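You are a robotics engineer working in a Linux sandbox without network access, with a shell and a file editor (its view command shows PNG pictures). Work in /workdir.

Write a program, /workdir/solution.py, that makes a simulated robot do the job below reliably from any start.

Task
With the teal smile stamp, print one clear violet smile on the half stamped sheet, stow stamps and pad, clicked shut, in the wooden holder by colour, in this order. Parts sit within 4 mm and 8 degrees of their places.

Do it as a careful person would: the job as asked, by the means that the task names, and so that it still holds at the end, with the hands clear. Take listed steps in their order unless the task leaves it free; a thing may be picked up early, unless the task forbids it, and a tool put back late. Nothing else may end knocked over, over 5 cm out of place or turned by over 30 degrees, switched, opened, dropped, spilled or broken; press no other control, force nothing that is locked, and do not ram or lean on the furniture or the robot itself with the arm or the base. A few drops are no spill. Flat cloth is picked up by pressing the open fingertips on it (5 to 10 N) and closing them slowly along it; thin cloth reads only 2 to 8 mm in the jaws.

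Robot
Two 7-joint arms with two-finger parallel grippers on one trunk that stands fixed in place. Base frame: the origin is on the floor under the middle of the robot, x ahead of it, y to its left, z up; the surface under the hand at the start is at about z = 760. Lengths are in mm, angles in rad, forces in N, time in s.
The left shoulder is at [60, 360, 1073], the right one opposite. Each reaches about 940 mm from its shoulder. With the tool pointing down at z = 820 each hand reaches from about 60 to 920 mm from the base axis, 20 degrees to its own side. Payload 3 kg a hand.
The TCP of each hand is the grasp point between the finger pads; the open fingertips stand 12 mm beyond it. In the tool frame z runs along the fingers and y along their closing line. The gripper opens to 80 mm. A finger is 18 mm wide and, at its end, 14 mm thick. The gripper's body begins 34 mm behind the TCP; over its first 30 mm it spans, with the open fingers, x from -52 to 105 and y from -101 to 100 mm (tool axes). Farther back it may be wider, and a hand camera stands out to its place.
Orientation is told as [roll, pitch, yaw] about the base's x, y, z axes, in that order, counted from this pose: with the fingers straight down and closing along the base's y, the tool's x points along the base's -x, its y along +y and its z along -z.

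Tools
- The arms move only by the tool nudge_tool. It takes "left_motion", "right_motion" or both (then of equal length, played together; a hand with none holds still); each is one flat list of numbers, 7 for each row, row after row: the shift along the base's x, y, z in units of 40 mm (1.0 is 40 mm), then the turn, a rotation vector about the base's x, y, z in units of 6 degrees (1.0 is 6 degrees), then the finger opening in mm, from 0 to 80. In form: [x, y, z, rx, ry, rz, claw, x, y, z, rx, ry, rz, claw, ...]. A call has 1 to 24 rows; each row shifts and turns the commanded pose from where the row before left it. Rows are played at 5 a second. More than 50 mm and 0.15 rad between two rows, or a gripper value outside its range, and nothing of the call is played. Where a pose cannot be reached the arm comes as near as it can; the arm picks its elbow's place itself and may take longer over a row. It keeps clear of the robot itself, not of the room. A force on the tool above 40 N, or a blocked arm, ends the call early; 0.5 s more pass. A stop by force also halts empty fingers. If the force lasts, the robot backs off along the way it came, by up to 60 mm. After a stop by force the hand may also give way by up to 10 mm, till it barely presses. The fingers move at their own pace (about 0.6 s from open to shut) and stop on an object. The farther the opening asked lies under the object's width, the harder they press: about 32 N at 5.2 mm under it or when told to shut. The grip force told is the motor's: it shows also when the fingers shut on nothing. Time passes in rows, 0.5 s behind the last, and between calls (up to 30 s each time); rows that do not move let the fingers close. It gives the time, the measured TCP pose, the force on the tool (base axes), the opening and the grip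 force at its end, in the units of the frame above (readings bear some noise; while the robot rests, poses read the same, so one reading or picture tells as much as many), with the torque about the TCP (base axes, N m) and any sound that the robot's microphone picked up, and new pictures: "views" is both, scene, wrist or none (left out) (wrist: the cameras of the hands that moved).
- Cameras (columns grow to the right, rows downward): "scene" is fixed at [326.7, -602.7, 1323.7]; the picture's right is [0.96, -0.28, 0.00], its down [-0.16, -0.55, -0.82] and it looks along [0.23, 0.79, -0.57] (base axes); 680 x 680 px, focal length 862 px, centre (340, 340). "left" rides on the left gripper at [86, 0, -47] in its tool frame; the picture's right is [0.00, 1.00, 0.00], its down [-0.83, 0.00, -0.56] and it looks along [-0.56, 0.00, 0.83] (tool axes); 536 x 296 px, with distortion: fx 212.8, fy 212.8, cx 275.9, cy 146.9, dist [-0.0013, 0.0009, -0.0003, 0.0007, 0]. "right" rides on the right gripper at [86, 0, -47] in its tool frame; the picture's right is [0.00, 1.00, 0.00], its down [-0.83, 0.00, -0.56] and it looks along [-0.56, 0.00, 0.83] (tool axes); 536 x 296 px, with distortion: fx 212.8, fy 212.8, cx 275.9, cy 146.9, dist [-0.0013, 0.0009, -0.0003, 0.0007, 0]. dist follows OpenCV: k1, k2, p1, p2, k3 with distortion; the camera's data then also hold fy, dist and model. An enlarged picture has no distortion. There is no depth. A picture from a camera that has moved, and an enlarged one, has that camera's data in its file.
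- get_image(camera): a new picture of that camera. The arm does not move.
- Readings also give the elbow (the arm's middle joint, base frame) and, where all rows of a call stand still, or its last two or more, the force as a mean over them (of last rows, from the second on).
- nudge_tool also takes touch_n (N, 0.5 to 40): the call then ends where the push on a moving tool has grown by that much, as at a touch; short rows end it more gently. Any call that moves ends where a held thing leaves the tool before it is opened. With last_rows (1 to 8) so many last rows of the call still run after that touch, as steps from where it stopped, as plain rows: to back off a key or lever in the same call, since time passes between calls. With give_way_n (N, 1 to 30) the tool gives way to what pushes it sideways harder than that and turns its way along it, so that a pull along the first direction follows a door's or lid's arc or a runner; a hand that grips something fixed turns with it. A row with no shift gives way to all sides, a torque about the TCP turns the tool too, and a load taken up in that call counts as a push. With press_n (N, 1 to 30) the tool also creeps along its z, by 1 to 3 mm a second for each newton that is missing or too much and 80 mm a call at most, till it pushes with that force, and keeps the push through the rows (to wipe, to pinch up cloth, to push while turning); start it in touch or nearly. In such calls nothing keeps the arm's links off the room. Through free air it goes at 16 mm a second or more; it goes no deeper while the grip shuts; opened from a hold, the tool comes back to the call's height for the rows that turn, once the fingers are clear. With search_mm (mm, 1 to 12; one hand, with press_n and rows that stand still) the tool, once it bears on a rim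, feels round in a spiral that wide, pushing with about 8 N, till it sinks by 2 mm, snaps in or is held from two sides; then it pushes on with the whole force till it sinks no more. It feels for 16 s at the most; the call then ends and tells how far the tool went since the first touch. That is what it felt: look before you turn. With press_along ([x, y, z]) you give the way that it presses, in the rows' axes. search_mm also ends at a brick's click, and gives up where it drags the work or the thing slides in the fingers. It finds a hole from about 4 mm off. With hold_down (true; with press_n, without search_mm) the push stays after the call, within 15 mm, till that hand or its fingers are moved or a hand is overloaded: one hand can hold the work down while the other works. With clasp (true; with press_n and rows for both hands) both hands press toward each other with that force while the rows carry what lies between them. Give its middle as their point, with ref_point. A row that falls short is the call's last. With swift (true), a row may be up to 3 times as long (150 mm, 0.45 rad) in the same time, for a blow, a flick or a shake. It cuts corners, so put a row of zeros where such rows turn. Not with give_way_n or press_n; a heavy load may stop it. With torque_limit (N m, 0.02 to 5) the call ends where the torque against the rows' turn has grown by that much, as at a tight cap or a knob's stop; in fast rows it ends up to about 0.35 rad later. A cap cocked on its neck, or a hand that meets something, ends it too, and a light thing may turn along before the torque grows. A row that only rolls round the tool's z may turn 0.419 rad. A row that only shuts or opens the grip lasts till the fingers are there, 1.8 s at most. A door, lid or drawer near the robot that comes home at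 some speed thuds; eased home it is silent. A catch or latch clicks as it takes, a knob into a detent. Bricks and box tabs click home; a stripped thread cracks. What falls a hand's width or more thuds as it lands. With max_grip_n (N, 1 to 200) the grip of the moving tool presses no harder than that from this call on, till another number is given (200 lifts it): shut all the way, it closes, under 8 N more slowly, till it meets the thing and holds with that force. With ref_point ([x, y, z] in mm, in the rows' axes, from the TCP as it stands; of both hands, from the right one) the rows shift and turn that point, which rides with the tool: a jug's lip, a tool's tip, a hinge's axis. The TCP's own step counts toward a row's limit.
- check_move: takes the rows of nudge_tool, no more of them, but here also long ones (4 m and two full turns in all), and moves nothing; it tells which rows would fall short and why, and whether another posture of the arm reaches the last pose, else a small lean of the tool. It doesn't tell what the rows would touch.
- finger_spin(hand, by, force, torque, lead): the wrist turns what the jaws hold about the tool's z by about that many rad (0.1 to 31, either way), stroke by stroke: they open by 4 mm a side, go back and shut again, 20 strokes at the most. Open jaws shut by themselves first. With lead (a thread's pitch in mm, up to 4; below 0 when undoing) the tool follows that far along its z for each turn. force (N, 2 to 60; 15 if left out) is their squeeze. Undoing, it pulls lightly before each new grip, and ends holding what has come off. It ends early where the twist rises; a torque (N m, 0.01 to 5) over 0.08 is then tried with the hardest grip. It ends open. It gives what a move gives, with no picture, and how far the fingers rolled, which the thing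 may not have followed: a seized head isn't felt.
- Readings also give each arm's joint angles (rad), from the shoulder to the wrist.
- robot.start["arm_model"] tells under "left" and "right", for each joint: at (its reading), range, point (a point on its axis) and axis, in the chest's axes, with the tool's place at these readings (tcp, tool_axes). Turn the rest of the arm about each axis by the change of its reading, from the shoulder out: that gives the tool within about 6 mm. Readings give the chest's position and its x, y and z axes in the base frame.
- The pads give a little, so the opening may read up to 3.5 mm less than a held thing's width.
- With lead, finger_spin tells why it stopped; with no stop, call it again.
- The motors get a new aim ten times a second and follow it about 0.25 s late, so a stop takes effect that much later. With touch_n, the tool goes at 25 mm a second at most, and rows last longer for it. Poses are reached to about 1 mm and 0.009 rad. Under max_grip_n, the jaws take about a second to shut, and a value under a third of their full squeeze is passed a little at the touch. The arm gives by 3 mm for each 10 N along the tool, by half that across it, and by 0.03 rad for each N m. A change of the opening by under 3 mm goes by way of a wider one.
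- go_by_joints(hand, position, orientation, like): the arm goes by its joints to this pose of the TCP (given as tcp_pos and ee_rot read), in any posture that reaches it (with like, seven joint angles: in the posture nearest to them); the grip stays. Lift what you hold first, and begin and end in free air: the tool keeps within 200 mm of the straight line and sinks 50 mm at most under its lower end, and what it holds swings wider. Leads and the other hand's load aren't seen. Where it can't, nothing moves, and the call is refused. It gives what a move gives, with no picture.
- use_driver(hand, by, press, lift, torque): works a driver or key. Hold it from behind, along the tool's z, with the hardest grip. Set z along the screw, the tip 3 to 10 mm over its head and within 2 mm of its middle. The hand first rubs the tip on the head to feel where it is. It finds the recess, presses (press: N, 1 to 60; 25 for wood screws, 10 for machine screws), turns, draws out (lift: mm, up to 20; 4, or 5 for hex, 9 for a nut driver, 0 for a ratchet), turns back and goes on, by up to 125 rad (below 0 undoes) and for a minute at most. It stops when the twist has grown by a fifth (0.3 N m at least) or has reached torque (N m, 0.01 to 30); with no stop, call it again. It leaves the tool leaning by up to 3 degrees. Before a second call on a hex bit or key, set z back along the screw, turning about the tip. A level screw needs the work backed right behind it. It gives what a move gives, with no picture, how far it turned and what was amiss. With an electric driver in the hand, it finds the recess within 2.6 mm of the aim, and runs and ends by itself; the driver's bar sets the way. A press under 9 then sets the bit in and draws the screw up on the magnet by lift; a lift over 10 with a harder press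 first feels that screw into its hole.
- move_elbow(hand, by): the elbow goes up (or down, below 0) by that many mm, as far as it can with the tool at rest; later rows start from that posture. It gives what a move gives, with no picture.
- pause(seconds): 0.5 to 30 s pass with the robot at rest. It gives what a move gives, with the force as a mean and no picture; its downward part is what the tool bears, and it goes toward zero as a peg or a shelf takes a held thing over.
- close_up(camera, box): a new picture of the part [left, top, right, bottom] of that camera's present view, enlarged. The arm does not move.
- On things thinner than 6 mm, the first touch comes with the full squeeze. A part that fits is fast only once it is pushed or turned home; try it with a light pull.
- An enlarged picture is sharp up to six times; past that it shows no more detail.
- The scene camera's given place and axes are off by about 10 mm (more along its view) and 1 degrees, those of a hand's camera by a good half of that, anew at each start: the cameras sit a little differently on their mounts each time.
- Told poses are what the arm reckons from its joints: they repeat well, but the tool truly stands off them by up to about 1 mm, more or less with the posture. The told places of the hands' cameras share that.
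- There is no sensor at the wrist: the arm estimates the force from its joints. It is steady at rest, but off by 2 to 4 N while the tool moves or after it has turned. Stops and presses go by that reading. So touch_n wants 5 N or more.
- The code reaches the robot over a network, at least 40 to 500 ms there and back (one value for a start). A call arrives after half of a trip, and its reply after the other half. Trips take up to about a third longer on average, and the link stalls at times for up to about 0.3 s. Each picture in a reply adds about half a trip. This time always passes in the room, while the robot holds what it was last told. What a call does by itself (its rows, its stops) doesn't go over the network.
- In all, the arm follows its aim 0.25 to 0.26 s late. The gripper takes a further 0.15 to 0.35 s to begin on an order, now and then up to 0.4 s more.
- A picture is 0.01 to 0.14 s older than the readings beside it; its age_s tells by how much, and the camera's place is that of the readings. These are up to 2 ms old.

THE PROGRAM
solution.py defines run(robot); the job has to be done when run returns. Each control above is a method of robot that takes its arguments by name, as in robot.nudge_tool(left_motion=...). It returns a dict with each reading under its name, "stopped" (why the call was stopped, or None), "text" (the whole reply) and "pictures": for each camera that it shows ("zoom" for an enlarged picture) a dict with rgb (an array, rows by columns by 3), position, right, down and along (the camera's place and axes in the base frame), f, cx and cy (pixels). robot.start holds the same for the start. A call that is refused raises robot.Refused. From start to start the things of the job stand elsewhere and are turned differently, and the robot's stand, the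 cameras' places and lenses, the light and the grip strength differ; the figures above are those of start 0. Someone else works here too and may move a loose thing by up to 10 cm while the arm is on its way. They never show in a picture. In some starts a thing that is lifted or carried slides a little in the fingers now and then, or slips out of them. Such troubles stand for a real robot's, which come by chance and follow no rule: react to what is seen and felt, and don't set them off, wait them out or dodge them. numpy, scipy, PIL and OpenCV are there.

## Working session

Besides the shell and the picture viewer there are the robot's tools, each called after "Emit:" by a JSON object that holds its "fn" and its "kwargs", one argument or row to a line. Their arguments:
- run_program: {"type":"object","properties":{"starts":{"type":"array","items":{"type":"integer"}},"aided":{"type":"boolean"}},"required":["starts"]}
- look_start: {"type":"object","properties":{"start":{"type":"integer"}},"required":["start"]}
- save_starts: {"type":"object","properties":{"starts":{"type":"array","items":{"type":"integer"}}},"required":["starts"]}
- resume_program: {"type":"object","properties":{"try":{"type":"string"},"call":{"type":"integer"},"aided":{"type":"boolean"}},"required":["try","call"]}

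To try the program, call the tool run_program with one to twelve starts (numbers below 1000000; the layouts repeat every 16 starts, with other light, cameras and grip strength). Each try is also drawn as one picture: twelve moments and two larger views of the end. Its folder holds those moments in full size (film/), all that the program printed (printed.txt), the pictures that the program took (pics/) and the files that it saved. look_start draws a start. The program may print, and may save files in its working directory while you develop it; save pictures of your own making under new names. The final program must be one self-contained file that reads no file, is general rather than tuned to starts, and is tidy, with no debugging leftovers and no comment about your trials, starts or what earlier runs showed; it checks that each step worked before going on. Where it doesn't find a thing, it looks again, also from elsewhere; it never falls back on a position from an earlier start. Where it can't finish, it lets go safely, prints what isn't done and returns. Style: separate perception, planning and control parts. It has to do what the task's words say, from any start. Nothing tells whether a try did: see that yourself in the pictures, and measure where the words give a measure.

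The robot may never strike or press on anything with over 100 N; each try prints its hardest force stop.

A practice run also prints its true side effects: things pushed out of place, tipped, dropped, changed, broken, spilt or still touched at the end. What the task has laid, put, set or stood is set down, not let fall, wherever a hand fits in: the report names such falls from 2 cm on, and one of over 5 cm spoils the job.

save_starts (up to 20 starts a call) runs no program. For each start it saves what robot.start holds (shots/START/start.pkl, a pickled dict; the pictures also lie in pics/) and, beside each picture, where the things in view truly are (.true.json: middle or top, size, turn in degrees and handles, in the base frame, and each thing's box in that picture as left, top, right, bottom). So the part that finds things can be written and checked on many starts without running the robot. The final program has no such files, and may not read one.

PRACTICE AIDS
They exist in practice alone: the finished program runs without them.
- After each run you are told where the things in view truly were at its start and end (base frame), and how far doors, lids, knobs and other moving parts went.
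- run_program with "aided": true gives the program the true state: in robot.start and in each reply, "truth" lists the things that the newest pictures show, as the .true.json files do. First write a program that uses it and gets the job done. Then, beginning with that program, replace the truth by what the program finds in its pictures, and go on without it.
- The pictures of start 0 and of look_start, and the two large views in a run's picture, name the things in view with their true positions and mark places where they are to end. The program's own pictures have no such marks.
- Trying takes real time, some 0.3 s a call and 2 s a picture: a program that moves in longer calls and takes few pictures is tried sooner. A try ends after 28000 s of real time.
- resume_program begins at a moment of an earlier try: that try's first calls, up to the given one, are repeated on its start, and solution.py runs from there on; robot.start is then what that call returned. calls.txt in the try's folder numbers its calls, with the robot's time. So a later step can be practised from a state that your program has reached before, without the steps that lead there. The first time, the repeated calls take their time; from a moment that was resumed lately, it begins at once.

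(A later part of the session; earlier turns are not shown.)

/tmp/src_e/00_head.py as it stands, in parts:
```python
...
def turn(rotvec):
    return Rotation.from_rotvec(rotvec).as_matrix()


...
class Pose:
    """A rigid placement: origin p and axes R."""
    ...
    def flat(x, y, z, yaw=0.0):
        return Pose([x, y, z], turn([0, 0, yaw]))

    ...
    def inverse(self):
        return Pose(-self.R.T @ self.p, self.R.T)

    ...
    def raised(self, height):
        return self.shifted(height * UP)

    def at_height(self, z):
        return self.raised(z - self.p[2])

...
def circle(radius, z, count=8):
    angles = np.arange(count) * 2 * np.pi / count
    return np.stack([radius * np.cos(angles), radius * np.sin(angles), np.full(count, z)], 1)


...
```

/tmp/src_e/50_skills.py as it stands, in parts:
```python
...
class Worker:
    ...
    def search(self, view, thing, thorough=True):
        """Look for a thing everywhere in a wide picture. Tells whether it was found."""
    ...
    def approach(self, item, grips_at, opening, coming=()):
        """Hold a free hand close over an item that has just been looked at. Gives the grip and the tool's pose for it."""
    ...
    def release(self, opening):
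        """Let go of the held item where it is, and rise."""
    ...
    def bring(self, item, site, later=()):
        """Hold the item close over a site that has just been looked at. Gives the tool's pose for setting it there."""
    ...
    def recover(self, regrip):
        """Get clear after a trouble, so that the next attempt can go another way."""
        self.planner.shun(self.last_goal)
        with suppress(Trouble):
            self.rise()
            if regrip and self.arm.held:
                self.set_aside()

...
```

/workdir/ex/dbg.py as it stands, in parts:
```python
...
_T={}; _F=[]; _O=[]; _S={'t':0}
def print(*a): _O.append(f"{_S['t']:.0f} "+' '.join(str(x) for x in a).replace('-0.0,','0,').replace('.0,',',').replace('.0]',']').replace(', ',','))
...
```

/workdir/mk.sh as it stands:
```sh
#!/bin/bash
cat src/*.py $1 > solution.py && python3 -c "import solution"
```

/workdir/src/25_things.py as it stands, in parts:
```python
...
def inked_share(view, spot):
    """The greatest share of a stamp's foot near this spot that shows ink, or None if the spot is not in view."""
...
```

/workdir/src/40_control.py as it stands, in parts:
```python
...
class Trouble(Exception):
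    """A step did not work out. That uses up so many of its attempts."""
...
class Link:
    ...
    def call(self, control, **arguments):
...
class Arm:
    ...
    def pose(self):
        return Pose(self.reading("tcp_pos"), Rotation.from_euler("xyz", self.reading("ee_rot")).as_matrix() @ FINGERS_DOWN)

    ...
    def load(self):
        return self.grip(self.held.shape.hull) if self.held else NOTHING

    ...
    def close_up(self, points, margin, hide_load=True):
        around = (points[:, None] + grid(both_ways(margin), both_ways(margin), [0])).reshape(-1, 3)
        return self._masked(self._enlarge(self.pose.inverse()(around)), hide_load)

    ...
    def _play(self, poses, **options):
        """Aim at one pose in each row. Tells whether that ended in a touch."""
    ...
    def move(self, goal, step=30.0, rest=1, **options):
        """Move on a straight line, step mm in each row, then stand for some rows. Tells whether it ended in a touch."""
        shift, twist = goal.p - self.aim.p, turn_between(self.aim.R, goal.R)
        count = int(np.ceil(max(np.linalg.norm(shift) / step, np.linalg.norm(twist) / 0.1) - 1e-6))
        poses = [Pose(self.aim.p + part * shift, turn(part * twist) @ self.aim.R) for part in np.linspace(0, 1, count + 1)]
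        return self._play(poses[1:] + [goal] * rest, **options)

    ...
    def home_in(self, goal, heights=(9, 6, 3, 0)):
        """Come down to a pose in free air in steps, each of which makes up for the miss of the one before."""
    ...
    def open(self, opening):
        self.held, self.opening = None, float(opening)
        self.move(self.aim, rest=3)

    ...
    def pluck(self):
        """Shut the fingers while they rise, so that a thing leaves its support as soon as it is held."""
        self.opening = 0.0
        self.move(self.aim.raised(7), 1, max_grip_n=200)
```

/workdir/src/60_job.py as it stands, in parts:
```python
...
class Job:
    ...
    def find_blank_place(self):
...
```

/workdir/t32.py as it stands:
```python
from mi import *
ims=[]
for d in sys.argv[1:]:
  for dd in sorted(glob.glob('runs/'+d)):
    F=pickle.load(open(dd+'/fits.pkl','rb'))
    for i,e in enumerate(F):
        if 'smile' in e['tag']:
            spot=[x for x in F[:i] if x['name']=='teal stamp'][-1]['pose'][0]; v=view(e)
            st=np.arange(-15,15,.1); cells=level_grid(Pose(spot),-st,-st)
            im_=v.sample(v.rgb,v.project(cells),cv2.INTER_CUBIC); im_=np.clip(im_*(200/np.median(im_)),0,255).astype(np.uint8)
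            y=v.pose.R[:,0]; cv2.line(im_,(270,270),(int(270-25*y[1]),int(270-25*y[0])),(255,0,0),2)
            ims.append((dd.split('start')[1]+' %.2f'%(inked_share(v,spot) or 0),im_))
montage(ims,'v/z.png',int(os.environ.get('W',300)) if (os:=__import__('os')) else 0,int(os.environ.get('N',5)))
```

Emit:
{"fn": "resume_program", "kwargs": {
  "try": "063_start237",
  "call": 164,
  "aided": true
}}

```text
start 237: the program ran to its end; ended at 202 s after 17 calls; force stops 0; side effects: none; picture: runs/064_start237/film.png
truly, at the start (base frame, mm): teal smile stamp middle [738.0, -3.0, 780.0], turned -103.0 degrees; half stamped sheet middle [673.0, -291.0, 760.0], its own corners [[513.0, -205.0, 760.0], [539.0, -414.0, 760.0], [834.0, -377.0, 760.0], [808.0, -169.0, 761.0]], 100% lying open; wooden stamp holder middle [782.0, 127.0, 774.0], turned -90.0 degrees; violet ink pad middle [585.0, -112.0, 766.0], turned -76.0 degrees; cover of the teal stamp middle [574.0, 2.0, 763.0], turned -86.0 degrees; cover of the pink stamp middle [679.0, 234.0, 763.0], turned -169.0 degrees; cover of the cream stamp middle [595.0, 46.0, 763.0], turned -91.0 degrees; lid of the violet ink pad middle [744.0, -122.0, 766.0], turned -81.0 degrees; pink wink stamp middle [659.0, 10.0, 780.0], turned 40.0 degrees; cream heart stamp middle [835.0, -40.0, 780.0], turned -140.0 degrees
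truly, at the end (base frame, mm): teal smile stamp middle [592.0, -379.0, 780.0], turned 63.0 degrees; half stamped sheet middle [673.0, -291.0, 760.0], its own corners [[513.0, -205.0, 760.0], [539.0, -414.0, 760.0], [833.0, -378.0, 760.0], [808.0, -169.0, 761.0]], 100% lying open; wooden stamp holder middle [782.0, 127.0, 774.0], turned -90.0 degrees; violet ink pad middle [585.0, -112.0, 766.0], turned -76.0 degrees; cover of the teal stamp middle [574.0, 2.0, 763.0], turned -86.0 degrees; cover of the pink stamp middle [679.0, 234.0, 763.0], turned -169.0 degrees; cover of the cream stamp middle [595.0, 46.0, 763.0], turned -91.0 degrees; lid of the violet ink pad middle [744.0, -122.0, 766.0], turned -81.0 degrees; pink wink stamp middle [659.0, 10.0, 780.0], turned 40.0 degrees; cream heart stamp middle [835.0, -40.0, 780.0], turned -140.0 degrees
[ 595.5 -377.3  814.1] [-0.002, 0.0, -0.197] 0.0 22.1 ([597.0, -377.0, 780.0], 0)
t: 179.3
left_tcp_pos: [289.9, 360.0, 1088.1]
left_ee_rot: [0.0, 0.0, 0.0]
left_ft_force: [-0.3, -0.2, 1.7]
left_wrist_torque: [0.0, -0.14, 0.03]
left_width: 80.0
left_gripper_force: 0.1
left_joint angles: [0.002, -1.129, -0.002, 2.88, -0.002, 1.393, 0.002]
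left_elbow: [-190.9, 360.8, 1282.2]
right_tcp_pos: [596.0, -376.4, 814.3]
right_ee_rot: [-0.002, 0.002, -0.197]
right_ft_force: [0.4, -0.8, 0.1]
right_wrist_torque: [0.02, 0.09, 0.02]
right_width: 0.0
right_gripper_force: 21.6
right_joint angles: [-0.03, 0.417, -0.002, 2.262, -0.002, 0.463, 0.169]
right_elbow: [263.0, -365.9, 1328.1]
right joints allow a turn about the tool's z of: [2.618, -4.538]
chest position: [-0.2, 0.0, 1073.0]
chest axes: [[1.0, 0.0, 0.0], [0.0, 1.0, 0.0], [0.0, 0.0, 1.0]]
([597.0, -378.0, 780.0], 0)
[0, 1, 1, -0.8] [None, None, None, None, None, None] ([595.0, -379.0, 780.0], 0) [596.0, -378.1, 814.9]
[0, 0.5, 1, 1, -0.8] [None, None, None, None, None, None] ([592.0, -379.0, 780.0], 0) [595.0, -378.4, 815.7]
```

```bash
cd /workdir; cat > ex/raw3.py <<'E'
import numpy as np
UP=np.array([0,0,1.])
def run(robot):
    r=robot.start
    print({k:r[k] for k in r if k.startswith('right_') or k in('stopped','heard')})
    def st():
        t=[t for t in robot.get_image(camera='right')['truth'] if t['name']=='teal smile stamp'][0]; return t['centre'],t.get('tilt'),t.get('yaw')
    print(st())
    r=robot.pause(seconds=.6); print(r['right_tcp_pos'],r['right_ft_force'])
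    r=robot.nudge_tool(right_motion=[0,0,float(814.6-r['right_tcp_pos'][2])/40,0,0,0,0]+[0]*7); print(r['right_tcp_pos'],r['right_ft_force'])
    p=np.array(r['right_tcp_pos'])
    out=(p-[60,-360,0])*[1,1,0]; out/=np.linalg.norm(out)
    way,tip=-UP-out/3,0.001*np.cross(UP,out); t=(812.1-p[2])*UP
    S=[np.zeros(6)]+[np.r_[t+d*way,d*tip] for d in 4.05*np.array([0,1,1,-.8])]+[np.r_[t+12*UP,0,0,0]]
    print(robot.nudge_tool(right_motion=[float(v) for d in np.diff(S,axis=0) for v in (*d[:3]/40,*np.degrees(d[3:])/6,0)])['stopped'],st())
    n=lambda rows,**k: robot.nudge_tool(right_motion=[float(v) for z,o in rows for v in (0,0,z/40,0,0,0,o)],**k)
    n([(0,36)]*3+[(-8,36)]*4+[(-2.6,36),(0,36)])
    print(n([(1,0)]*7+[(0,0)]+[(20,0)]*3)['right_width'])
    robot.close_up(camera='right',box=[220,90,340,170])
E
cp ex/raw3.py solution.py
```

```text
(no output)
```

Emit:
{"fn": "resume_program", "kwargs": {
  "try": "063_start234",
  "call": 83,
  "aided": true
}}

```text
start 234: the program ran to its end; ended at 104 s after 8 calls; force stops 1, the hardest at 40 N; side effects: teal stamp is still touched; picture: runs/065_start234/film.png
truly, at the start (base frame, mm): teal smile stamp middle [741.0, 37.0, 780.0], turned -174.0 degrees; half stamped sheet middle [673.0, -241.0, 760.0], its own corners [[513.0, -155.0, 760.0], [539.0, -364.0, 760.0], [834.0, -327.0, 760.0], [808.0, -119.0, 761.0]], 100% lying open; wooden stamp holder middle [694.0, 162.0, 774.0], turned -95.0 degrees; violet ink pad middle [633.0, -59.0, 766.0], turned -105.0 degrees; cover of the teal stamp middle [596.0, 26.0, 763.0], turned -83.0 degrees; cover of the pink stamp middle [671.0, 281.0, 763.0], turned -6.0 degrees; cover of the cream stamp middle [541.0, 13.0, 763.0],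 turned 55.0 degrees; lid of the violet ink pad middle [789.0, -59.0, 766.0], turned -99.0 degrees; pink wink stamp middle [683.0, 44.0, 780.0], turned 17.0 degrees; cream heart stamp middle [813.0, 57.0, 780.0], turned 179.0 degrees
truly, at the end (base frame, mm): teal smile stamp middle [577.0, -306.0, 847.0], turned 152.0 degrees; half stamped sheet middle [675.0, -240.0, 760.0], its own corners [[514.0, -154.0, 760.0], [540.0, -363.0, 760.0], [835.0, -326.0, 760.0], [809.0, -118.0, 761.0]], 100% lying open; wooden stamp holder middle [694.0, 162.0, 774.0], turned -95.0 degrees; violet ink pad middle [633.0, -59.0, 766.0], turned -105.0 degrees; cover of the teal stamp middle [596.0, 26.0, 763.0], turned -83.0 degrees; cover of the pink stamp middle [671.0, 281.0, 763.0], turned -6.0 degrees; cover of the cream stamp middle [541.0, 13.0, 763.0], turned 55.0 degrees; lid of the violet ink pad middle [789.0, -59.0, 766.0], turned -99.0 degrees; pink wink stamp middle [683.0, 44.0, 780.0], turned 17.0 degrees; cream heart stamp middle [813.0, 57.0, 780.0], turned 179.0 degrees
{'stopped': 'stopped in row 3 (right hand): the force on the tool passed its limit at 40 N (the readings are from after the stop); the commanded pose is now the measured one', 'right_tcp_pos': [580.3, -306.1, 813.6], 'right_ee_rot': [0.002, -0.007, 0.194], 'right_ft_force': [0.7, -0.5, -0.2], 'right_wrist_torque': [0.07, 0.02, -0.06], 'right_width': 0.0, 'right_gripper_force': 0.2, 'right_joint angles': [0.07, 0.393, 0.03, 2.313, -0.023, 0.429, -0.077], 'right_elbow': [256.0, -344.1, 1332.7]}
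([579.0, -308.0, 781.0], 6, 152.0)
[579.6, -306.2, 813.6] [-1.0, -1.0, 1.2]
[579.5, -306.3, 813.7] [-0.3, -0.1, -1.8]
None ([578.0, -308.0, 780.0], 0, 152.0)
19.0
```

```bash
cd /workdir; cat > ex/e27.py <<'E'
def _sheet():
    t=_T['sheet']; c=np.array(t['own_corners'],float); a=(c[2]+c[3]-c[0]-c[1]); b=c[0]+c[3]-c[1]-c[2]; a=a*297+np.array([b[1],-b[0],0])*210; return Pose.flat(*c.mean(0)[:2],760,np.arctan2(a[1],a[0]))
_V={'A':(9,[0,1,1,-.8]),'B':(5.5,[0,1,1,-1.3]),'C':(9,[0,1,-.8])}
def _dabs(arm,v,n):
    touching=arm.aim.raised(812.1-arm.pose.p[2]); f,prof=_V[v]
    way,tip=-UP-arm._outward/3,0.001*np.cross(UP,arm._outward)
    one=[Pose(touching.p+d*way,turn(d*tip)@touching.R) for d in .45*f*np.array(prof)]+[touching.raised(2.5)]
    try: arm._play(one*n+[touching.raised(8)]); return None
    except Trouble as e:
        arm.move(arm.aim.at_height(822),4); return str(e)
def _run(robot):
    job=Job(robot); w=job.worker; job.find_blank_place(); st=job.stamp; D=[]
    g=np.random.default_rng()
    try:
        for _ in range(3):
            try:
                job.ink(); tool,_=w.bring(st,job.print_site); break
            except Trouble: w.recover(False)
        w.arm.home_in(tool.raised(2),(10,6,3,0)); w.release(st.opening)
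        _,tool=w.approach(st,pushing_grips,0); p=st.pose.p.copy(); arm=w.arm
        arm.home_in(tool.raised(2.5),(8,5,2.5,0)); v='BC'[g.integers(2)]; print('first',v,_dabs(arm,v,1))
        def at():
            arm.link.call('get_image',camera=arm.name); t=_T['teal stamp']; return np.array([*t['centre'][:2],760.]),t['tilt']
        R=tool.R; first=True
        while _S['t']<330:
            arm.open(36); arm.move(Pose(p+29.5*UP,R),8); arm.pluck()
            if first:
                arm.move(arm.aim.raised(60)); vw=arm.close_up(p[None],30); inked_share(vw,p); first=False
            p=_sheet()([g.uniform(-130,-15),g.uniform(-85,85),0])
            arm.move(Pose(p+37*UP,R),25); arm.move(Pose(p+33.5*UP,R),3); arm.open(36); arm.move(Pose(p+62*UP,R),15,rest=0); arm.open(0)
            p,tilt=at()
            for v in g.permutation(list('ABC')):
                if tilt>10: raise Trouble('fell')
                arm.home_in(Pose(p+54.6*UP,R),(2,0)); S=_sheet(); loc=S.inverse()(p)
                e=_dabs(arm,v,4); q,tilt=at()
                D.append(dict(v=str(v),loc=loc,stop=e,move=q-p,sheet=_sheet()(loc)-p,t=_S['t'],out=arm._outward)); p=q
            if tilt>10: raise Trouble('fell')
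    except Trouble as e: print(str(e)[:60])
    finally:
        pickle.dump(D,open('dabs.pkl','wb')); _O[:]=[l if not 'STOP' in l else l.replace('!!','  ') for l in _O]; print(len(D),[d['v'] for d in D if d['stop']])
E
./mk.sh "ex/dbg.py ex/e27.py"; ls runs/065_start234/pics
```

```text
100_right.json
100_right.png
105_right.json
105_right.png
109_zoom.json
109_zoom.png
```

Emit:
{"fn": "run_program", "kwargs": {
  "starts": [224,225,226,228,229,230,231,233,234,235,236,239],
  "aided": true
}}

```text
start 224: the program ran to its end; ended at 341 s after 240 calls; force stops 5, the hardest at 40 N; side effects: none; picture: runs/066_start224/film.png
truly, at the start (base frame, mm): teal smile stamp middle [705.0, 24.0, 780.0], turned -113.0 degrees; half stamped sheet middle [623.0, -241.0, 760.0], its own corners [[463.0, -155.0, 760.0], [489.0, -364.0, 760.0], [784.0, -327.0, 760.0], [758.0, -119.0, 761.0]], 100% lying open; wooden stamp holder middle [682.0, 190.0, 774.0], turned -112.0 degrees; violet ink pad middle [518.0, -93.0, 766.0], turned 100.0 degrees; cover of the teal stamp middle [518.0, 15.0, 763.0], turned 7.0 degrees; cover of the pink stamp middle [505.0, 193.0, 763.0], turned 86.0 degrees; cover of the cream stamp middle [545.0, 95.0, 763.0], turned 87.0 degrees; lid of the violet ink pad middle [692.0, -47.0, 766.0], turned -102.0 degrees; pink wink stamp middle [603.0, 53.0, 780.0], turned 87.0 degrees; cream heart stamp middle [776.0, 46.0, 780.0], turned -21.0 degrees
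truly, at the end (base frame, mm): teal smile stamp middle [507.0, -326.0, 780.0], turned -134.0 degrees; half stamped sheet middle [626.0, -245.0, 760.0], its own corners [[464.0, -161.0, 760.0], [493.0, -369.0, 760.0], [787.0, -328.0, 760.0], [758.0, -120.0, 761.0]], 100% lying open; wooden stamp holder middle [682.0, 190.0, 774.0], turned -112.0 degrees; violet ink pad middle [518.0, -92.0, 766.0], turned 100.0 degrees; cover of the teal stamp middle [518.0, 15.0, 763.0], turned 7.0 degrees; cover of the pink stamp middle [505.0, 193.0, 763.0], turned 86.0 degrees; cover of the cream stamp middle [545.0, 95.0, 763.0], turned 87.0 degrees; lid of the violet ink pad middle [692.0, -47.0, 766.0], turned -102.0 degrees; pink wink stamp middle [603.0, 53.0, 780.0], turned 87.0 degrees; cream heart stamp middle [776.0, 46.0, 780.0], turned -21.0 degrees
86 first C None | 93 inked 0.4 | 341 21 ['B','A','B','A','B'] | 341 cpu 8

start 225: the program ran to its end; ended at 361 s after 232 calls; force stops 5, the hardest at 40 N; side effects: none; picture: runs/066_start225/film.png
truly, at the start (base frame, mm): teal smile stamp middle [789.0, -122.0, 780.0], turned -82.0 degrees; half stamped sheet middle [723.0, -391.0, 760.0], its own corners [[563.0, -305.0, 760.0], [589.0, -514.0, 760.0], [884.0, -477.0, 760.0], [858.0, -269.0, 761.0]], 100% lying open; wooden stamp holder middle [762.0, 31.0, 774.0], turned -88.0 degrees; violet ink pad middle [658.0, -233.0, 766.0], turned -78.0 degrees; cover of the teal stamp middle [657.0, -111.0, 763.0], turned -172.0 degrees; cover of the pink stamp middle [630.0, -20.0, 763.0], turned 22.0 degrees; cover of the cream stamp middle [596.0, -127.0, 763.0], turned 77.0 degrees; lid of the violet ink pad middle [798.0,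 -207.0, 766.0], turned -108.0 degrees; pink wink stamp middle [705.0, -128.0, 780.0], turned 40.0 degrees; cream heart stamp middle [889.0, -113.0, 780.0], turned 9.0 degrees
truly, at the end (base frame, mm): teal smile stamp middle [702.0, -427.0, 780.0], turned -126.0 degrees; half stamped sheet middle [725.0, -391.0, 760.0], its own corners [[564.0, -305.0, 760.0], [590.0, -514.0, 760.0], [885.0, -477.0, 760.0], [859.0, -269.0, 761.0]], 100% lying open; wooden stamp holder middle [762.0, 31.0, 774.0], turned -88.0 degrees; violet ink pad middle [657.0, -233.0, 766.0], turned -78.0 degrees; cover of the teal stamp middle [657.0, -111.0, 763.0], turned -172.0 degrees; cover of the pink stamp middle [630.0, -20.0, 763.0], turned 22.0 degrees; cover of the cream stamp middle [596.0, -127.0, 763.0], turned 77.0 degrees; lid of the violet ink pad middle [798.0, -207.0, 766.0], turned -108.0 degrees; pink wink stamp middle [705.0, -128.0, 780.0], turned 40.0 degrees; cream heart stamp middle [889.0, -113.0, 780.0], turned 9.0 degrees
158 first B None | 166 inked 0.38 | 361 15 ['A','C','C','B','C'] | 361 cpu 14

start 226: the program ran to its end; ended at 336 s after 264 calls; force stops 3, the hardest at 40 N; side effects: none; picture: runs/066_start226/film.png
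truly, at the start (base frame, mm): teal smile stamp middle [741.0, 19.0, 780.0], turned -98.0 degrees; half stamped sheet middle [673.0, -241.0, 760.0], its own corners [[513.0, -155.0, 760.0], [539.0, -364.0, 760.0], [834.0, -327.0, 760.0], [808.0, -119.0, 761.0]], 100% lying open; wooden stamp holder middle [685.0, 187.0, 774.0], turned -92.0 degrees; violet ink pad middle [645.0, -65.0, 766.0], turned -15.0 degrees; cover of the teal stamp middle [623.0, 36.0, 763.0], turned 74.0 degrees; cover of the pink stamp middle [572.0, 256.0, 763.0], turned 98.0 degrees; cover of the cream stamp middle [558.0, 96.0, 763.0], turned -116.0 degrees; lid of the violet ink pad middle [798.0, -73.0, 766.0], turned -83.0 degrees; pink wink stamp middle [685.0, 38.0, 780.0], turned 44.0 degrees; cream heart stamp middle [874.0, 192.0, 780.0], turned 7.0 degrees
truly, at the end (base frame, mm): teal smile stamp middle [609.0, -320.0, 780.0], turned -111.0 degrees; half stamped sheet middle [673.0, -242.0, 760.0], its own corners [[513.0, -157.0, 760.0], [539.0, -365.0, 760.0], [834.0, -327.0, 760.0], [807.0, -119.0, 761.0]], 100% lying open; wooden stamp holder middle [685.0, 187.0, 774.0], turned -92.0 degrees; violet ink pad middle [645.0, -66.0, 766.0], turned -15.0 degrees; cover of the teal stamp middle [623.0, 36.0, 763.0], turned 74.0 degrees; cover of the pink stamp middle [572.0, 256.0, 763.0], turned 98.0 degrees; cover of the cream stamp middle [558.0, 96.0, 763.0], turned -116.0 degrees; lid of the violet ink pad middle [798.0, -73.0, 766.0], turned -83.0 degrees; pink wink stamp middle [685.0, 38.0, 780.0], turned 44.0 degrees; cream heart stamp middle [874.0, 192.0, 780.0], turned 7.0 degrees
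80 first C None | 87 inked 0.39 | 336 24 ['C','C','C'] | 336 cpu 9

start 228: the program ran to its end; ended at 341 s after 265 calls; force stops 4, the hardest at 40 N; side effects: none; picture: runs/066_start228/film.png
truly, at the start (base frame, mm): teal smile stamp middle [748.0, -117.0, 780.0], turned -100.0 degrees; half stamped sheet middle [673.0, -441.0, 760.0], its own corners [[513.0, -355.0, 760.0], [539.0, -564.0, 760.0], [834.0, -527.0, 760.0], [808.0, -319.0, 761.0]], 100% lying open; wooden stamp holder middle [738.0, 39.0, 774.0], turned 142.0 degrees; violet ink pad middle [608.0, -252.0, 766.0], turned -59.0 degrees; cover of the teal stamp middle [597.0, -132.0, 763.0], turned -65.0 degrees; cover of the pink stamp middle [586.0, 11.0, 763.0], turned 53.0 degrees; cover of the cream stamp middle [660.0, -160.0, 763.0], turned -167.0 degrees; lid of the violet ink pad middle [820.0, -262.0, 766.0], turned -81.0 degrees; pink wink stamp middle [690.0, -96.0, 780.0], turned -25.0 degrees; cream heart stamp middle [795.0, -138.0, 780.0], turned -118.0 degrees
truly, at the end (base frame, mm): teal smile stamp middle [613.0, -484.0, 780.0], turned -134.0 degrees; half stamped sheet middle [673.0, -441.0, 760.0], its own corners [[513.0, -355.0, 760.0], [538.0, -564.0, 760.0], [833.0, -527.0, 760.0], [807.0, -319.0, 761.0]], 100% lying open; wooden stamp holder middle [738.0, 39.0, 774.0], turned 142.0 degrees; violet ink pad middle [608.0, -252.0, 766.0], turned -59.0 degrees; cover of the teal stamp middle [597.0, -132.0, 763.0], turned -65.0 degrees; cover of the pink stamp middle [586.0, 11.0, 763.0], turned 53.0 degrees; cover of the cream stamp middle [660.0, -160.0, 763.0], turned -167.0 degrees; lid of the violet ink pad middle [820.0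, -262.0, 766.0], turned -81.0 degrees; pink wink stamp middle [690.0, -96.0, 780.0], turned -25.0 degrees; cream heart stamp middle [795.0, -138.0, 780.0], turned -118.0 degrees
83 first B None | 89 inked 0.5 | 341 24 ['A','A','C','A'] | 341 cpu 9

start 229: the program ran to its end; ended at 127 s after 103 calls; force stops 0; side effects: none; picture: runs/066_start229/film.png
truly, at the start (base frame, mm): teal smile stamp middle [774.0, 39.0, 780.0], turned -96.0 degrees; half stamped sheet middle [673.0, -241.0, 760.0], its own corners [[513.0, -155.0, 760.0], [539.0, -364.0, 760.0], [834.0, -327.0, 760.0], [808.0, -119.0, 761.0]], 100% lying open; wooden stamp holder middle [726.0, 191.0, 774.0], turned -103.0 degrees; violet ink pad middle [614.0, -74.0, 766.0], turned -123.0 degrees; cover of the teal stamp middle [563.0, 37.0, 763.0], turned -91.0 degrees; cover of the pink stamp middle [571.0, 243.0, 763.0], turned -42.0 degrees; cover of the cream stamp middle [575.0, 113.0, 763.0], turned -94.0 degrees; lid of the violet ink pad middle [762.0, -59.0, 766.0], turned -76.0 degrees; pink wink stamp middle [616.0, 32.0, 780.0], turned -85.0 degrees; cream heart stamp middle [838.0, 41.0, 780.0], turned 149.0 degrees
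truly, at the end (base frame, mm): teal smile stamp middle [770.0, -2.0, 770.0], turned -16.0 degrees; half stamped sheet middle [673.0, -241.0, 760.0], its own corners [[513.0, -155.0, 760.0], [539.0, -364.0, 760.0], [834.0, -327.0, 760.0], [808.0, -119.0, 761.0]], 100% lying open; wooden stamp holder middle [726.0, 191.0, 774.0], turned -103.0 degrees; violet ink pad middle [614.0, -74.0, 766.0], turned -123.0 degrees; cover of the teal stamp middle [563.0, 37.0, 763.0], turned -91.0 degrees; cover of the pink stamp middle [571.0, 243.0, 763.0], turned -42.0 degrees; cover of the cream stamp middle [575.0, 113.0, 763.0], turned -94.0 degrees; lid of the violet ink pad middle [761.0, -62.0, 766.0], turned -75.0 degrees; pink wink stamp middle [616.0, 32.0, 780.0], turned -85.0 degrees; cream heart stamp middle [838.0, 41.0, 780.0], turned 149.0 degrees
127 0 [] | 127 !! CRASH Traceback (most recent call last):
  File "solution.py",line 2201,in run
    try: _run(robot)
         ~~~~^^^^^^^
  File "solution.py",l | 127 cpu 23

start 230: the program ran to its end; ended at 334 s after 215 calls; force stops 3, the hardest at 40 N; side effects: none; picture: runs/066_start230/film.png
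truly, at the start (base frame, mm): teal smile stamp middle [732.0, 11.0, 780.0], turned -92.0 degrees; half stamped sheet middle [673.0, -241.0, 760.0], its own corners [[513.0, -155.0, 760.0], [539.0, -364.0, 760.0], [834.0, -327.0, 760.0], [808.0, -119.0, 761.0]], 100% lying open; wooden stamp holder middle [763.0, 157.0, 774.0], turned -47.0 degrees; violet ink pad middle [583.0, -57.0, 766.0], turned -92.0 degrees; cover of the teal stamp middle [568.0, 40.0, 763.0], turned -104.0 degrees; cover of the pink stamp middle [586.0, 256.0, 763.0], turned 118.0 degrees; cover of the cream stamp middle [595.0, 121.0, 763.0], turned -109.0 degrees; lid of the violet ink pad middle [786.0, -68.0, 766.0], turned -105.0 degrees; pink wink stamp middle [669.0, 25.0, 780.0], turned -5.0 degrees; cream heart stamp middle [828.0, 12.0, 780.0], turned 94.0 degrees
truly, at the end (base frame, mm): teal smile stamp middle [608.0, -326.0, 780.0], turned -118.0 degrees; half stamped sheet middle [673.0, -241.0, 760.0], its own corners [[513.0, -155.0, 760.0], [539.0, -364.0, 760.0], [834.0, -327.0, 760.0], [808.0, -119.0, 761.0]], 100% lying open; wooden stamp holder middle [763.0, 157.0, 774.0], turned -47.0 degrees; violet ink pad middle [582.0, -57.0, 766.0], turned -92.0 degrees; cover of the teal stamp middle [568.0, 40.0, 763.0], turned -104.0 degrees; cover of the pink stamp middle [586.0, 256.0, 763.0], turned 118.0 degrees; cover of the cream stamp middle [595.0, 121.0, 763.0], turned -109.0 degrees; lid of the violet ink pad middle [786.0, -68.0, 766.0], turned -105.0 degrees; pink wink stamp middle [669.0, 25.0, 780.0], turned -5.0 degrees; cream heart stamp middle [828.0, 12.0, 780.0], turned 94.0 degrees
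112 SLID #27 False ([-0.1,0,3.3],[0,0,-0]) | 210 first C None | 218 inked 0.4 | 333 9 ['C','C','B'] | 333 cpu 15

start 231: the program ran to its end; ended at 360 s after 274 calls; force stops 8, the hardest at 40 N; side effects: none; picture: runs/066_start231/film.png
truly, at the start (base frame, mm): teal smile stamp middle [754.0, -72.0, 780.0], turned -86.0 degrees; half stamped sheet middle [673.0, -341.0, 760.0], its own corners [[513.0, -255.0, 760.0], [539.0, -464.0, 760.0], [834.0, -427.0, 760.0], [808.0, -219.0, 761.0]], 100% lying open; wooden stamp holder middle [717.0, 141.0, 774.0], turned 128.0 degrees; violet ink pad middle [607.0, -150.0, 766.0], turned -95.0 degrees; cover of the teal stamp middle [544.0, -67.0, 763.0], turned 114.0 degrees; cover of the pink stamp middle [558.0, 126.0, 763.0], turned 139.0 degrees; cover of the cream stamp middle [545.0, 17.0, 763.0], turned -161.0 degrees; lid of the violet ink pad middle [812.0, -150.0, 766.0], turned -103.0 degrees; pink wink stamp middle [696.0, -58.0, 780.0], turned 9.0 degrees; cream heart stamp middle [848.0, -41.0, 780.0], turned -140.0 degrees
truly, at the end (base frame, mm): teal smile stamp middle [570.0, -299.0, 780.0], turned -102.0 degrees; half stamped sheet middle [673.0, -344.0, 760.0], its own corners [[513.0, -258.0, 760.0], [539.0, -466.0, 760.0], [833.0, -429.0, 760.0], [808.0, -221.0, 761.0]], 100% lying open; wooden stamp holder middle [717.0, 141.0, 774.0], turned 128.0 degrees; violet ink pad middle [607.0, -150.0, 766.0], turned -95.0 degrees; cover of the teal stamp middle [544.0, -67.0, 763.0], turned 114.0 degrees; cover of the pink stamp middle [558.0, 126.0, 763.0], turned 139.0 degrees; cover of the cream stamp middle [545.0, 17.0, 763.0], turned -161.0 degrees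; lid of the violet ink pad middle [812.0, -150.0, 766.0], turned -103.0 degrees; pink wink stamp middle [696.0, -58.0, 780.0], turned 9.0 degrees; cream heart stamp middle [848.0, -41.0, 780.0], turned -140.0 degrees
88 first C the right arm was stopped: stopped in row 3 (right hand): the force on the tool passed its limit at 40 N (the readings are from after the s | 95 inked 0.0 | 359 24 ['C','C','B','A','C','B','B'] | 359 cpu 9

start 233: the program ran to its end; ended at 358 s after 205 calls; force stops 3, the hardest at 40 N; side effects: none; picture: runs/066_start233/film.png
truly, at the start (base frame, mm): teal smile stamp middle [749.0, -72.0, 780.0], turned -93.0 degrees; half stamped sheet middle [673.0, -341.0, 760.0], its own corners [[513.0, -255.0, 760.0], [539.0, -464.0, 760.0], [834.0, -427.0, 760.0], [808.0, -219.0, 761.0]], 100% lying open; wooden stamp holder middle [754.0, 50.0, 774.0], turned -104.0 degrees; violet ink pad middle [589.0, -144.0, 766.0], turned -93.0 degrees; cover of the teal stamp middle [605.0, -57.0, 763.0], turned -157.0 degrees; cover of the pink stamp middle [600.0, 99.0, 763.0], turned -25.0 degrees; cover of the cream stamp middle [557.0, 15.0, 763.0], turned 106.0 degrees; lid of the violet ink pad middle [735.0, -144.0, 766.0], turned -90.0 degrees; pink wink stamp middle [669.0, -74.0, 780.0], turned -53.0 degrees; cream heart stamp middle [873.0, -50.0, 780.0], turned 173.0 degrees
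truly, at the end (base frame, mm): teal smile stamp middle [622.0, -402.0, 780.0], turned 82.0 degrees; half stamped sheet middle [674.0, -343.0, 760.0], its own corners [[512.0, -259.0, 760.0], [541.0, -467.0, 760.0], [835.0, -427.0, 760.0], [806.0, -219.0, 761.0]], 100% lying open; wooden stamp holder middle [754.0, 50.0, 774.0], turned -104.0 degrees; violet ink pad middle [589.0, -144.0, 766.0], turned -93.0 degrees; cover of the teal stamp middle [605.0, -57.0, 763.0], turned -157.0 degrees; cover of the pink stamp middle [600.0, 99.0, 763.0], turned -25.0 degrees; cover of the cream stamp middle [557.0, 15.0, 763.0], turned 106.0 degrees; lid of the violet ink pad middle [735.0, -144.0, 766.0], turned -90.0 degrees; pink wink stamp middle [669.0, -74.0, 780.0], turned -53.0 degrees; cream heart stamp middle [873.0, -50.0, 780.0], turned 173.0 degrees
85 SLID #22 False ([0.6,0.1,1.8],[0,1,0]) | 144 first B None | 153 inked 0.39 | 357 15 ['C','C','C'] | 357 cpu 15

start 234: the program ran to its end; ended at 350 s after 241 calls; force stops 6, the hardest at 40 N; side effects: none; picture: runs/066_start234/film.png
truly, at the start (base frame, mm): teal smile stamp middle [741.0, 37.0, 780.0], turned -174.0 degrees; half stamped sheet middle [673.0, -241.0, 760.0], its own corners [[513.0, -155.0, 760.0], [539.0, -364.0, 760.0], [834.0, -327.0, 760.0], [808.0, -119.0, 761.0]], 100% lying open; wooden stamp holder middle [694.0, 162.0, 774.0], turned -95.0 degrees; violet ink pad middle [633.0, -59.0, 766.0], turned -105.0 degrees; cover of the teal stamp middle [596.0, 26.0, 763.0], turned -83.0 degrees; cover of the pink stamp middle [671.0, 281.0, 763.0], turned -6.0 degrees; cover of the cream stamp middle [541.0, 13.0, 763.0], turned 55.0 degrees;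 lid of the violet ink pad middle [789.0, -59.0, 766.0], turned -99.0 degrees; pink wink stamp middle [683.0, 44.0, 780.0], turned 17.0 degrees; cream heart stamp middle [813.0, 57.0, 780.0], turned 179.0 degrees
truly, at the end (base frame, mm): teal smile stamp middle [565.0, -311.0, 780.0], turned 166.0 degrees; half stamped sheet middle [673.0, -241.0, 760.0], its own corners [[513.0, -155.0, 760.0], [539.0, -363.0, 760.0], [833.0, -327.0, 760.0], [808.0, -119.0, 761.0]], 100% lying open; wooden stamp holder middle [694.0, 162.0, 774.0], turned -95.0 degrees; violet ink pad middle [633.0, -59.0, 766.0], turned -105.0 degrees; cover of the teal stamp middle [596.0, 26.0, 763.0], turned -83.0 degrees; cover of the pink stamp middle [671.0, 281.0, 763.0], turned -6.0 degrees; cover of the cream stamp middle [541.0, 13.0, 763.0], turned 55.0 degrees; lid of the violet ink pad middle [789.0, -59.0, 766.0], turned -99.0 degrees; pink wink stamp middle [683.0, 44.0, 780.0], turned 17.0 degrees; cream heart stamp middle [813.0, 57.0, 780.0], turned 179.0 degrees
92 first B None | 99 inked 0.4 | 350 21 ['A','B','A','C','C','B'] | 350 cpu 9

start 235: the program ran to its end; ended at 353 s after 265 calls; force stops 5, the hardest at 40 N; side effects: none; picture: runs/066_start235/film.png
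truly, at the start (base frame, mm): teal smile stamp middle [751.0, -72.0, 780.0], turned 130.0 degrees; half stamped sheet middle [673.0, -341.0, 760.0], its own corners [[513.0, -255.0, 760.0], [539.0, -464.0, 760.0], [834.0, -427.0, 760.0], [808.0, -219.0, 761.0]], 100% lying open; wooden stamp holder middle [781.0, 81.0, 774.0], turned 90.0 degrees; violet ink pad middle [571.0, -167.0, 766.0], turned -136.0 degrees; cover of the teal stamp middle [586.0, -60.0, 763.0], turned -38.0 degrees; cover of the pink stamp middle [550.0, 147.0, 763.0], turned 96.0 degrees; cover of the cream stamp middle [585.0, 19.0, 763.0], turned -99.0 degrees; lid of the violet ink pad middle [745.0, -166.0, 766.0], turned 70.0 degrees; pink wink stamp middle [665.0, -85.0, 780.0], turned 13.0 degrees; cream heart stamp middle [875.0, -75.0, 780.0], turned -78.0 degrees
truly, at the end (base frame, mm): teal smile stamp middle [594.0, -281.0, 780.0], turned 97.0 degrees; half stamped sheet middle [673.0, -342.0, 760.0], its own corners [[513.0, -256.0, 760.0], [539.0, -464.0, 760.0], [834.0, -427.0, 760.0], [808.0, -219.0, 761.0]], 100% lying open; wooden stamp holder middle [781.0, 81.0, 774.0], turned 90.0 degrees; violet ink pad middle [571.0, -167.0, 766.0], turned -136.0 degrees; cover of the teal stamp middle [586.0, -60.0, 763.0], turned -38.0 degrees; cover of the pink stamp middle [550.0, 147.0, 763.0], turned 96.0 degrees; cover of the cream stamp middle [585.0, 19.0, 763.0], turned -99.0 degrees; lid of the violet ink pad middle [745.0, -166.0, 766.0], turned 70.0 degrees; pink wink stamp middle [665.0, -85.0, 780.0], turned 13.0 degrees; cream heart stamp middle [875.0, -75.0, 780.0], turned -78.0 degrees
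85 first C None | 92 inked 0.38 | 353 24 ['C','A','B','C','A'] | 353 cpu 9

start 236: the program ran to its end; ended at 359 s after 277 calls; force stops 2, the hardest at 40 N; side effects: none; picture: runs/066_start236/film.png
truly, at the start (base frame, mm): teal smile stamp middle [732.0, 208.0, 780.0], turned 91.0 degrees; half stamped sheet middle [623.0, -91.0, 760.0], its own corners [[463.0, -5.0, 760.0], [489.0, -214.0, 760.0], [784.0, -177.0, 760.0], [758.0, 31.0, 761.0]], 100% lying open; wooden stamp holder middle [710.0, 343.0, 774.0], turned -148.0 degrees; violet ink pad middle [553.0, 96.0, 766.0], turned -98.0 degrees; cover of the teal stamp middle [527.0, 169.0, 763.0], turned -170.0 degrees; cover of the pink stamp middle [497.0, 273.0, 763.0], turned -142.0 degrees; cover of the cream stamp middle [552.0, 271.0, 763.0], turned 29.0 degrees; lid of the violet ink pad middle [723.0, 112.0, 766.0], turned -89.0 degrees; pink wink stamp middle [625.0, 195.0, 780.0], turned -13.0 degrees; cream heart stamp middle [880.0, 225.0, 780.0], turned 102.0 degrees
truly, at the end (base frame, mm): teal smile stamp middle [496.0, -68.0, 780.0], turned 58.0 degrees; half stamped sheet middle [623.0, -91.0, 760.0], its own corners [[463.0, -5.0, 760.0], [489.0, -214.0, 760.0], [784.0, -177.0, 760.0], [758.0, 31.0, 761.0]], 100% lying open; wooden stamp holder middle [710.0, 343.0, 774.0], turned -148.0 degrees; violet ink pad middle [553.0, 96.0, 766.0], turned -98.0 degrees; cover of the teal stamp middle [527.0, 169.0, 763.0], turned -170.0 degrees; cover of the cream stamp middle [552.0, 271.0, 763.0], turned 29.0 degrees; lid of the violet ink pad middle [723.0, 112.0, 766.0], turned -89.0 degrees; pink wink stamp middle [625.0, 195.0, 780.0],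 turned -13.0 degrees; cream heart stamp middle [880.0, 225.0, 780.0], turned 102.0 degrees
93 first C None | 100 inked 0.42 | 359 24 ['B','A'] | 359 cpu 11

start 239: the program ran to its end; ended at 351 s after 250 calls; force stops 6, the hardest at 40 N; side effects: none; picture: runs/066_start239/film.png
truly, at the start (base frame, mm): teal smile stamp middle [697.0, 23.0, 780.0], turned -87.0 degrees; half stamped sheet middle [623.0, -241.0, 760.0], its own corners [[463.0, -155.0, 760.0], [489.0, -364.0, 760.0], [784.0, -327.0, 760.0], [758.0, -119.0, 761.0]], 100% lying open; wooden stamp holder middle [701.0, 230.0, 774.0], turned -10.0 degrees; violet ink pad middle [577.0, -68.0, 766.0], turned -112.0 degrees; cover of the teal stamp middle [544.0, 18.0, 763.0], turned -90.0 degrees; cover of the pink stamp middle [532.0, 209.0, 763.0], turned -99.0 degrees; cover of the cream stamp middle [551.0, 91.0, 763.0], turned -61.0 degrees; lid of the violet ink pad middle [734.0, -78.0, 766.0], turned -98.0 degrees; pink wink stamp middle [640.0, 49.0, 780.0], turned -62.0 degrees; cream heart stamp middle [753.0, 66.0, 780.0], turned -115.0 degrees
truly, at the end (base frame, mm): teal smile stamp middle [549.0, -316.0, 780.0], turned -112.0 degrees; half stamped sheet middle [623.0, -241.0, 760.0], its own corners [[463.0, -155.0, 760.0], [489.0, -363.0, 760.0], [783.0, -327.0, 760.0], [758.0, -118.0, 761.0]], 100% lying open; wooden stamp holder middle [701.0, 230.0, 774.0], turned -10.0 degrees; violet ink pad middle [577.0, -68.0, 766.0], turned -112.0 degrees; cover of the teal stamp middle [544.0, 18.0, 763.0], turned -90.0 degrees; cover of the pink stamp middle [532.0, 209.0, 763.0], turned -99.0 degrees; cover of the cream stamp middle [551.0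, 91.0, 763.0], turned -61.0 degrees; lid of the violet ink pad middle [734.0, -78.0, 766.0], turned -98.0 degrees; pink wink stamp middle [640.0, 49.0, 780.0], turned -62.0 degrees; cream heart stamp middle [753.0, 66.0, 780.0], turned -115.0 degrees
98 first C None | 105 inked 0.4 | 350 21 ['C','B','A','A','C','C'] | 350 cpu 9
```

```bash
cd /workdir; cat > t50.py <<'E'
import pickle,glob,numpy as np,cv2,re,sys
from collections import Counter
D=[]
for f in sorted(glob.glob('runs/%s_*/dabs.pkl'%sys.argv[1])): D+=[dict(d,run=f[14:17]) for d in pickle.load(open(f,'rb'))]
for v in sorted({d['v'] for d in D}):
    E=[d for d in D if d['v']==v]; S=[d for d in E if d['stop']]
    print(v,len(E),len(S),sorted(Counter(int(re.search(r'row (\d+)',d['stop']).group(1)) if 'row' in d['stop'] else -1 for d in S).items()))
    print('  move',np.round(np.percentile([np.linalg.norm(d['move']) for d in E if not d['stop']],[25,50,75,90,100]),1),'stop',np.round([np.linalg.norm(d['move']) for d in S],0))
im=np.full((900,640,3),255,np.uint8)
for x in range(-140,1,20): cv2.line(im,(int((x+150)*4),0),(int((x+150)*4),900),(220,)*3); cv2.putText(im,str(x),(int((x+150)*4),12),0,.4,(0,0,0))
for y in range(-100,101,20): cv2.line(im,(0,int(450-y*4)),(640,int(450-y*4)),(220,)*3); cv2.putText(im,str(y),(0,int(450-y*4)),0,.4,(0,0,0))
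g=np.random.default_rng(0)
for d in sorted(D,key=lambda d:bool(d['stop'])):
    c=np.array([(d['loc'][0]+150)*4,450-d['loc'][1]*4])+g.uniform(-3,3,2)
    col=(0,0,255) if d['stop'] else (0,160,0)
    cv2.circle(im,tuple(int(x) for x in c),4,col,-1 if d['stop'] else 1); cv2.line(im,tuple(int(x) for x in c),tuple(int(x) for x in c+d['move'][:2]*[8,-8]),col)
cv2.imwrite('v/z.png',im)
E
python3 t50.py 066
```

```text
A 74 14 [(3, 2), (7, 1), (8, 5), (13, 4), (18, 2)]
  move [0.  0.  0.  0.1 2.2] stop [2. 0. 0. 0. 0. 3. 0. 2. 0. 0. 0. 0. 3. 0.]
B 74 13 [(3, 2), (8, 1), (12, 1), (13, 4), (18, 5)]
  move [0.  0.  0.  1.  1.4] stop [4. 6. 2. 4. 0. 0. 6. 1. 0. 0. 0. 1. 0.]
C 74 22 [(3, 7), (7, 7), (11, 6), (15, 2)]
  move [0.  0.  0.  1.  3.2] stop [0. 0. 4. 0. 0. 4. 0. 2. 0. 0. 2. 0. 3. 0. 0. 0. 0. 2. 0. 0. 0. 2.]
```

View /workdir/v/z.png

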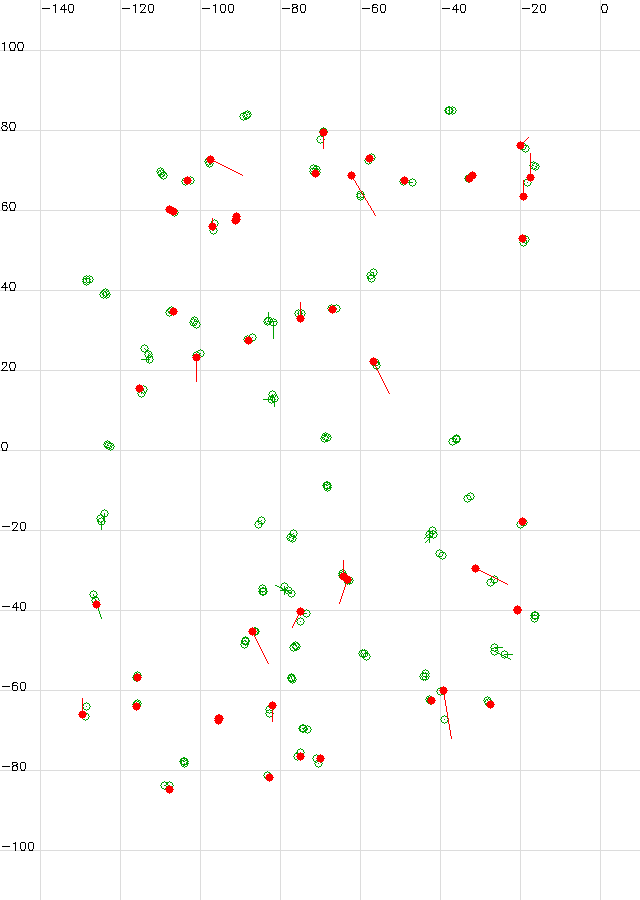

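```bash
cd /workdir; cat > t51.py <<'E'
import pickle,glob,numpy as np,re,sys
D=[]
for f in sorted(glob.glob('runs/066_*/dabs.pkl')): D+=[dict(d,run=f[14:17]) for d in pickle.load(open(f,'rb'))]
for d in D:
    per=4 if d['v']=='C' else 5
    d['n']=(int(re.search(r'row (\d+)',d['stop']).group(1))-1)//per+1 if d['stop'] else 4
    d['y']=d['loc'][0]*.125+d['loc'][1]*.992; d['x']=d['loc'][0]*.992-d['loc'][1]*.125; d['ly']=d['loc'][1]
for k,edges in (('y',range(-100,101,20)),('ly',range(-100,101,20)),('x',range(-140,1,20))):
    print(k,[(a,sum(bool(d['stop']) for d in D if a<=d[k]<a+20),sum(d['n'] for d in D if a<=d[k]<a+20)) for a in edges])
for d in D:
    if d['stop']: print((d['run'],np.round(d['move'][:2]).astype(int).tolist(),np.round(d['sheet'][:2]).astype(int).tolist()),end=' ')
E
python3 t51.py | tr -d "'" | sed 's/, /,/g'; grep -n -A28 'def blank_spots' src/25_things.py; grep -n -A22 'def inked_share' src/25_things.py; python3 - <<'E'
import cv2
a=cv2.imread('/workdir/runs/065_start234/pics/109_zoom.png'); cv2.imwrite('/workdir/v/y.png',a)
E
W=200 N=6 python3 t32.py '066_*'
```

```text
y [(-100,5,61),(-80,9,113),(-60,6,136),(-40,3,91),(-20,0,60),(0,4,77),(20,3,81),(40,10,81),(60,9,112),(80,0,0),(100,0,0)]
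ly [(-100,2,19),(-80,11,120),(-60,3,116),(-40,6,109),(-20,1,61),(0,1,57),(20,6,113),(40,7,61),(60,12,132),(80,0,24),(100,0,0)]
x [(-140,1,58),(-120,11,139),(-100,9,120),(-80,11,233),(-60,6,73),(-40,7,139),(-20,4,50),(0,0,0)]
(224,[2,-4],[2,-4]) (224,[0,2],[0,0]) (224,[3,-5],[0,-1]) (224,[0,0],[0,0]) (224,[0,2],[0,0]) (225,[0,0],[0,0]) (225,[0,0],[0,0]) (225,[0,0],[0,0]) (225,[4,-2],[0,0]) (225,[4,-2],[0,0]) (226,[0,0],[0,0]) (226,[0,0],[0,0]) (226,[2,-4],[0,-1]) (228,[0,0],[0,0]) (228,[0,0],[0,0]) (228,[0,0],[0,0]) (228,[-1,-3],[0,0]) (230,[-1,-2],[0,0]) (230,[0,0],[0,0]) (230,[0,0],[0,0]) (231,[0,0],[0,0]) (231,[0,-2],[0,-1]) (231,[0,0],[0,0]) (231,[0,0],[0,0]) (231,[0,0],[0,0]) (231,[1,-6],[0,0]) (231,[0,1],[0,0]) (233,[0,-3],[0,-3]) (233,[0,0],[0,0]) (233,[0,0],[0,0]) (234,[0,2],[0,0]) (234,[0,0],[0,0]) (234,[0,0],[0,0]) (234,[0,0],[0,0]) (234,[0,0],[0,0]) (234,[0,0],[0,0]) (235,[0,2],[0,0]) (235,[0,0],[0,0]) (235,[0,0],[0,0]) (235,[0,0],[0,0]) (235,[0,0],[0,0]) (236,[1,1],[0,0]) (236,[0,0],[0,0]) (239,[0,0],[0,0]) (239,[0,0],[0,0]) (239,[0,3],[0,1]) (239,[0,0],[0,0]) (239,[0,0],[0,0]) (239,[0,-2],[0,0]) 248:def blank_spots(view, sheet):
249-    """Places on the sheet, in its own frame and best first, that lie well away from ink and from its edges."""
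250-    xs, ys = np.arange(-144, 145.0), np.arange(-100, 101.0)
251-    ink, shown = ink_map(view, sheet, xs, ys)
252-    blank = np.pad((shown & (cv2.blur(ink, (3, 3)) < 0.06)).astype(np.uint8), 1)
253-    room = cv2.distanceTransform(blank, cv2.DIST_L2, 5)[1:-1, 1:-1]
254-    merit = np.where(room > 20, cv2.GaussianBlur(room, (0, 0), 25), 0)[::8, ::8].ravel()
255-    order = np.argsort(-merit)
256-    return grid(xs[::8], ys[::8], [0])[order[merit[order] > 0]]
257-
258-
259-def is_blank(view, spot):
260-    """Whether what the picture shows around this spot is paper without ink."""
261-    steps = np.arange(-22, 22.1, 0.5)
262-    ink, shown = ink_map(view, Pose(spot), steps, steps)
263-    paper = view.sample(view.paint("paper"), view.project(level_grid(Pose(spot), steps, steps)))
264-    return shown.any() and paper[shown].mean() > 0.6 and (ink[shown] > 0.12).mean() < 0.08
265-
266-
267-def inked_share(view, spot):
268-    """The greatest share of a stamp's foot near this spot that shows ink, or None if the spot is not in view."""
269-    steps = np.arange(-32, 32.1, 0.4)
270-    ink, shown = ink_map(view, Pose(spot), steps, steps)
271-    distance = np.hypot(steps[:, None], steps)
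272-    foot = distance < 11
273-    shares = cv2.filter2D((ink > 0.1).astype(np.float32), -1, foot / foot.sum(), borderType=cv2.BORDER_CONSTANT)
274-    return shares[distance < 20].max() if shown[foot].mean() > 0.9 else None
267:def inked_share(view, spot):
268-    """The greatest share of a stamp's foot near this spot that shows ink, or None if the spot is not in view."""
269-    steps = np.arange(-32, 32.1, 0.4)
270-    ink, shown = ink_map(view, Pose(spot), steps, steps)
271-    distance = np.hypot(steps[:, None], steps)
272-    foot = distance < 11
273-    shares = cv2.filter2D((ink > 0.1).astype(np.float32), -1, foot / foot.sum(), borderType=cv2.BORDER_CONSTANT)
274-    return shares[distance < 20].max() if shown[foot].mean() > 0.9 else None
```

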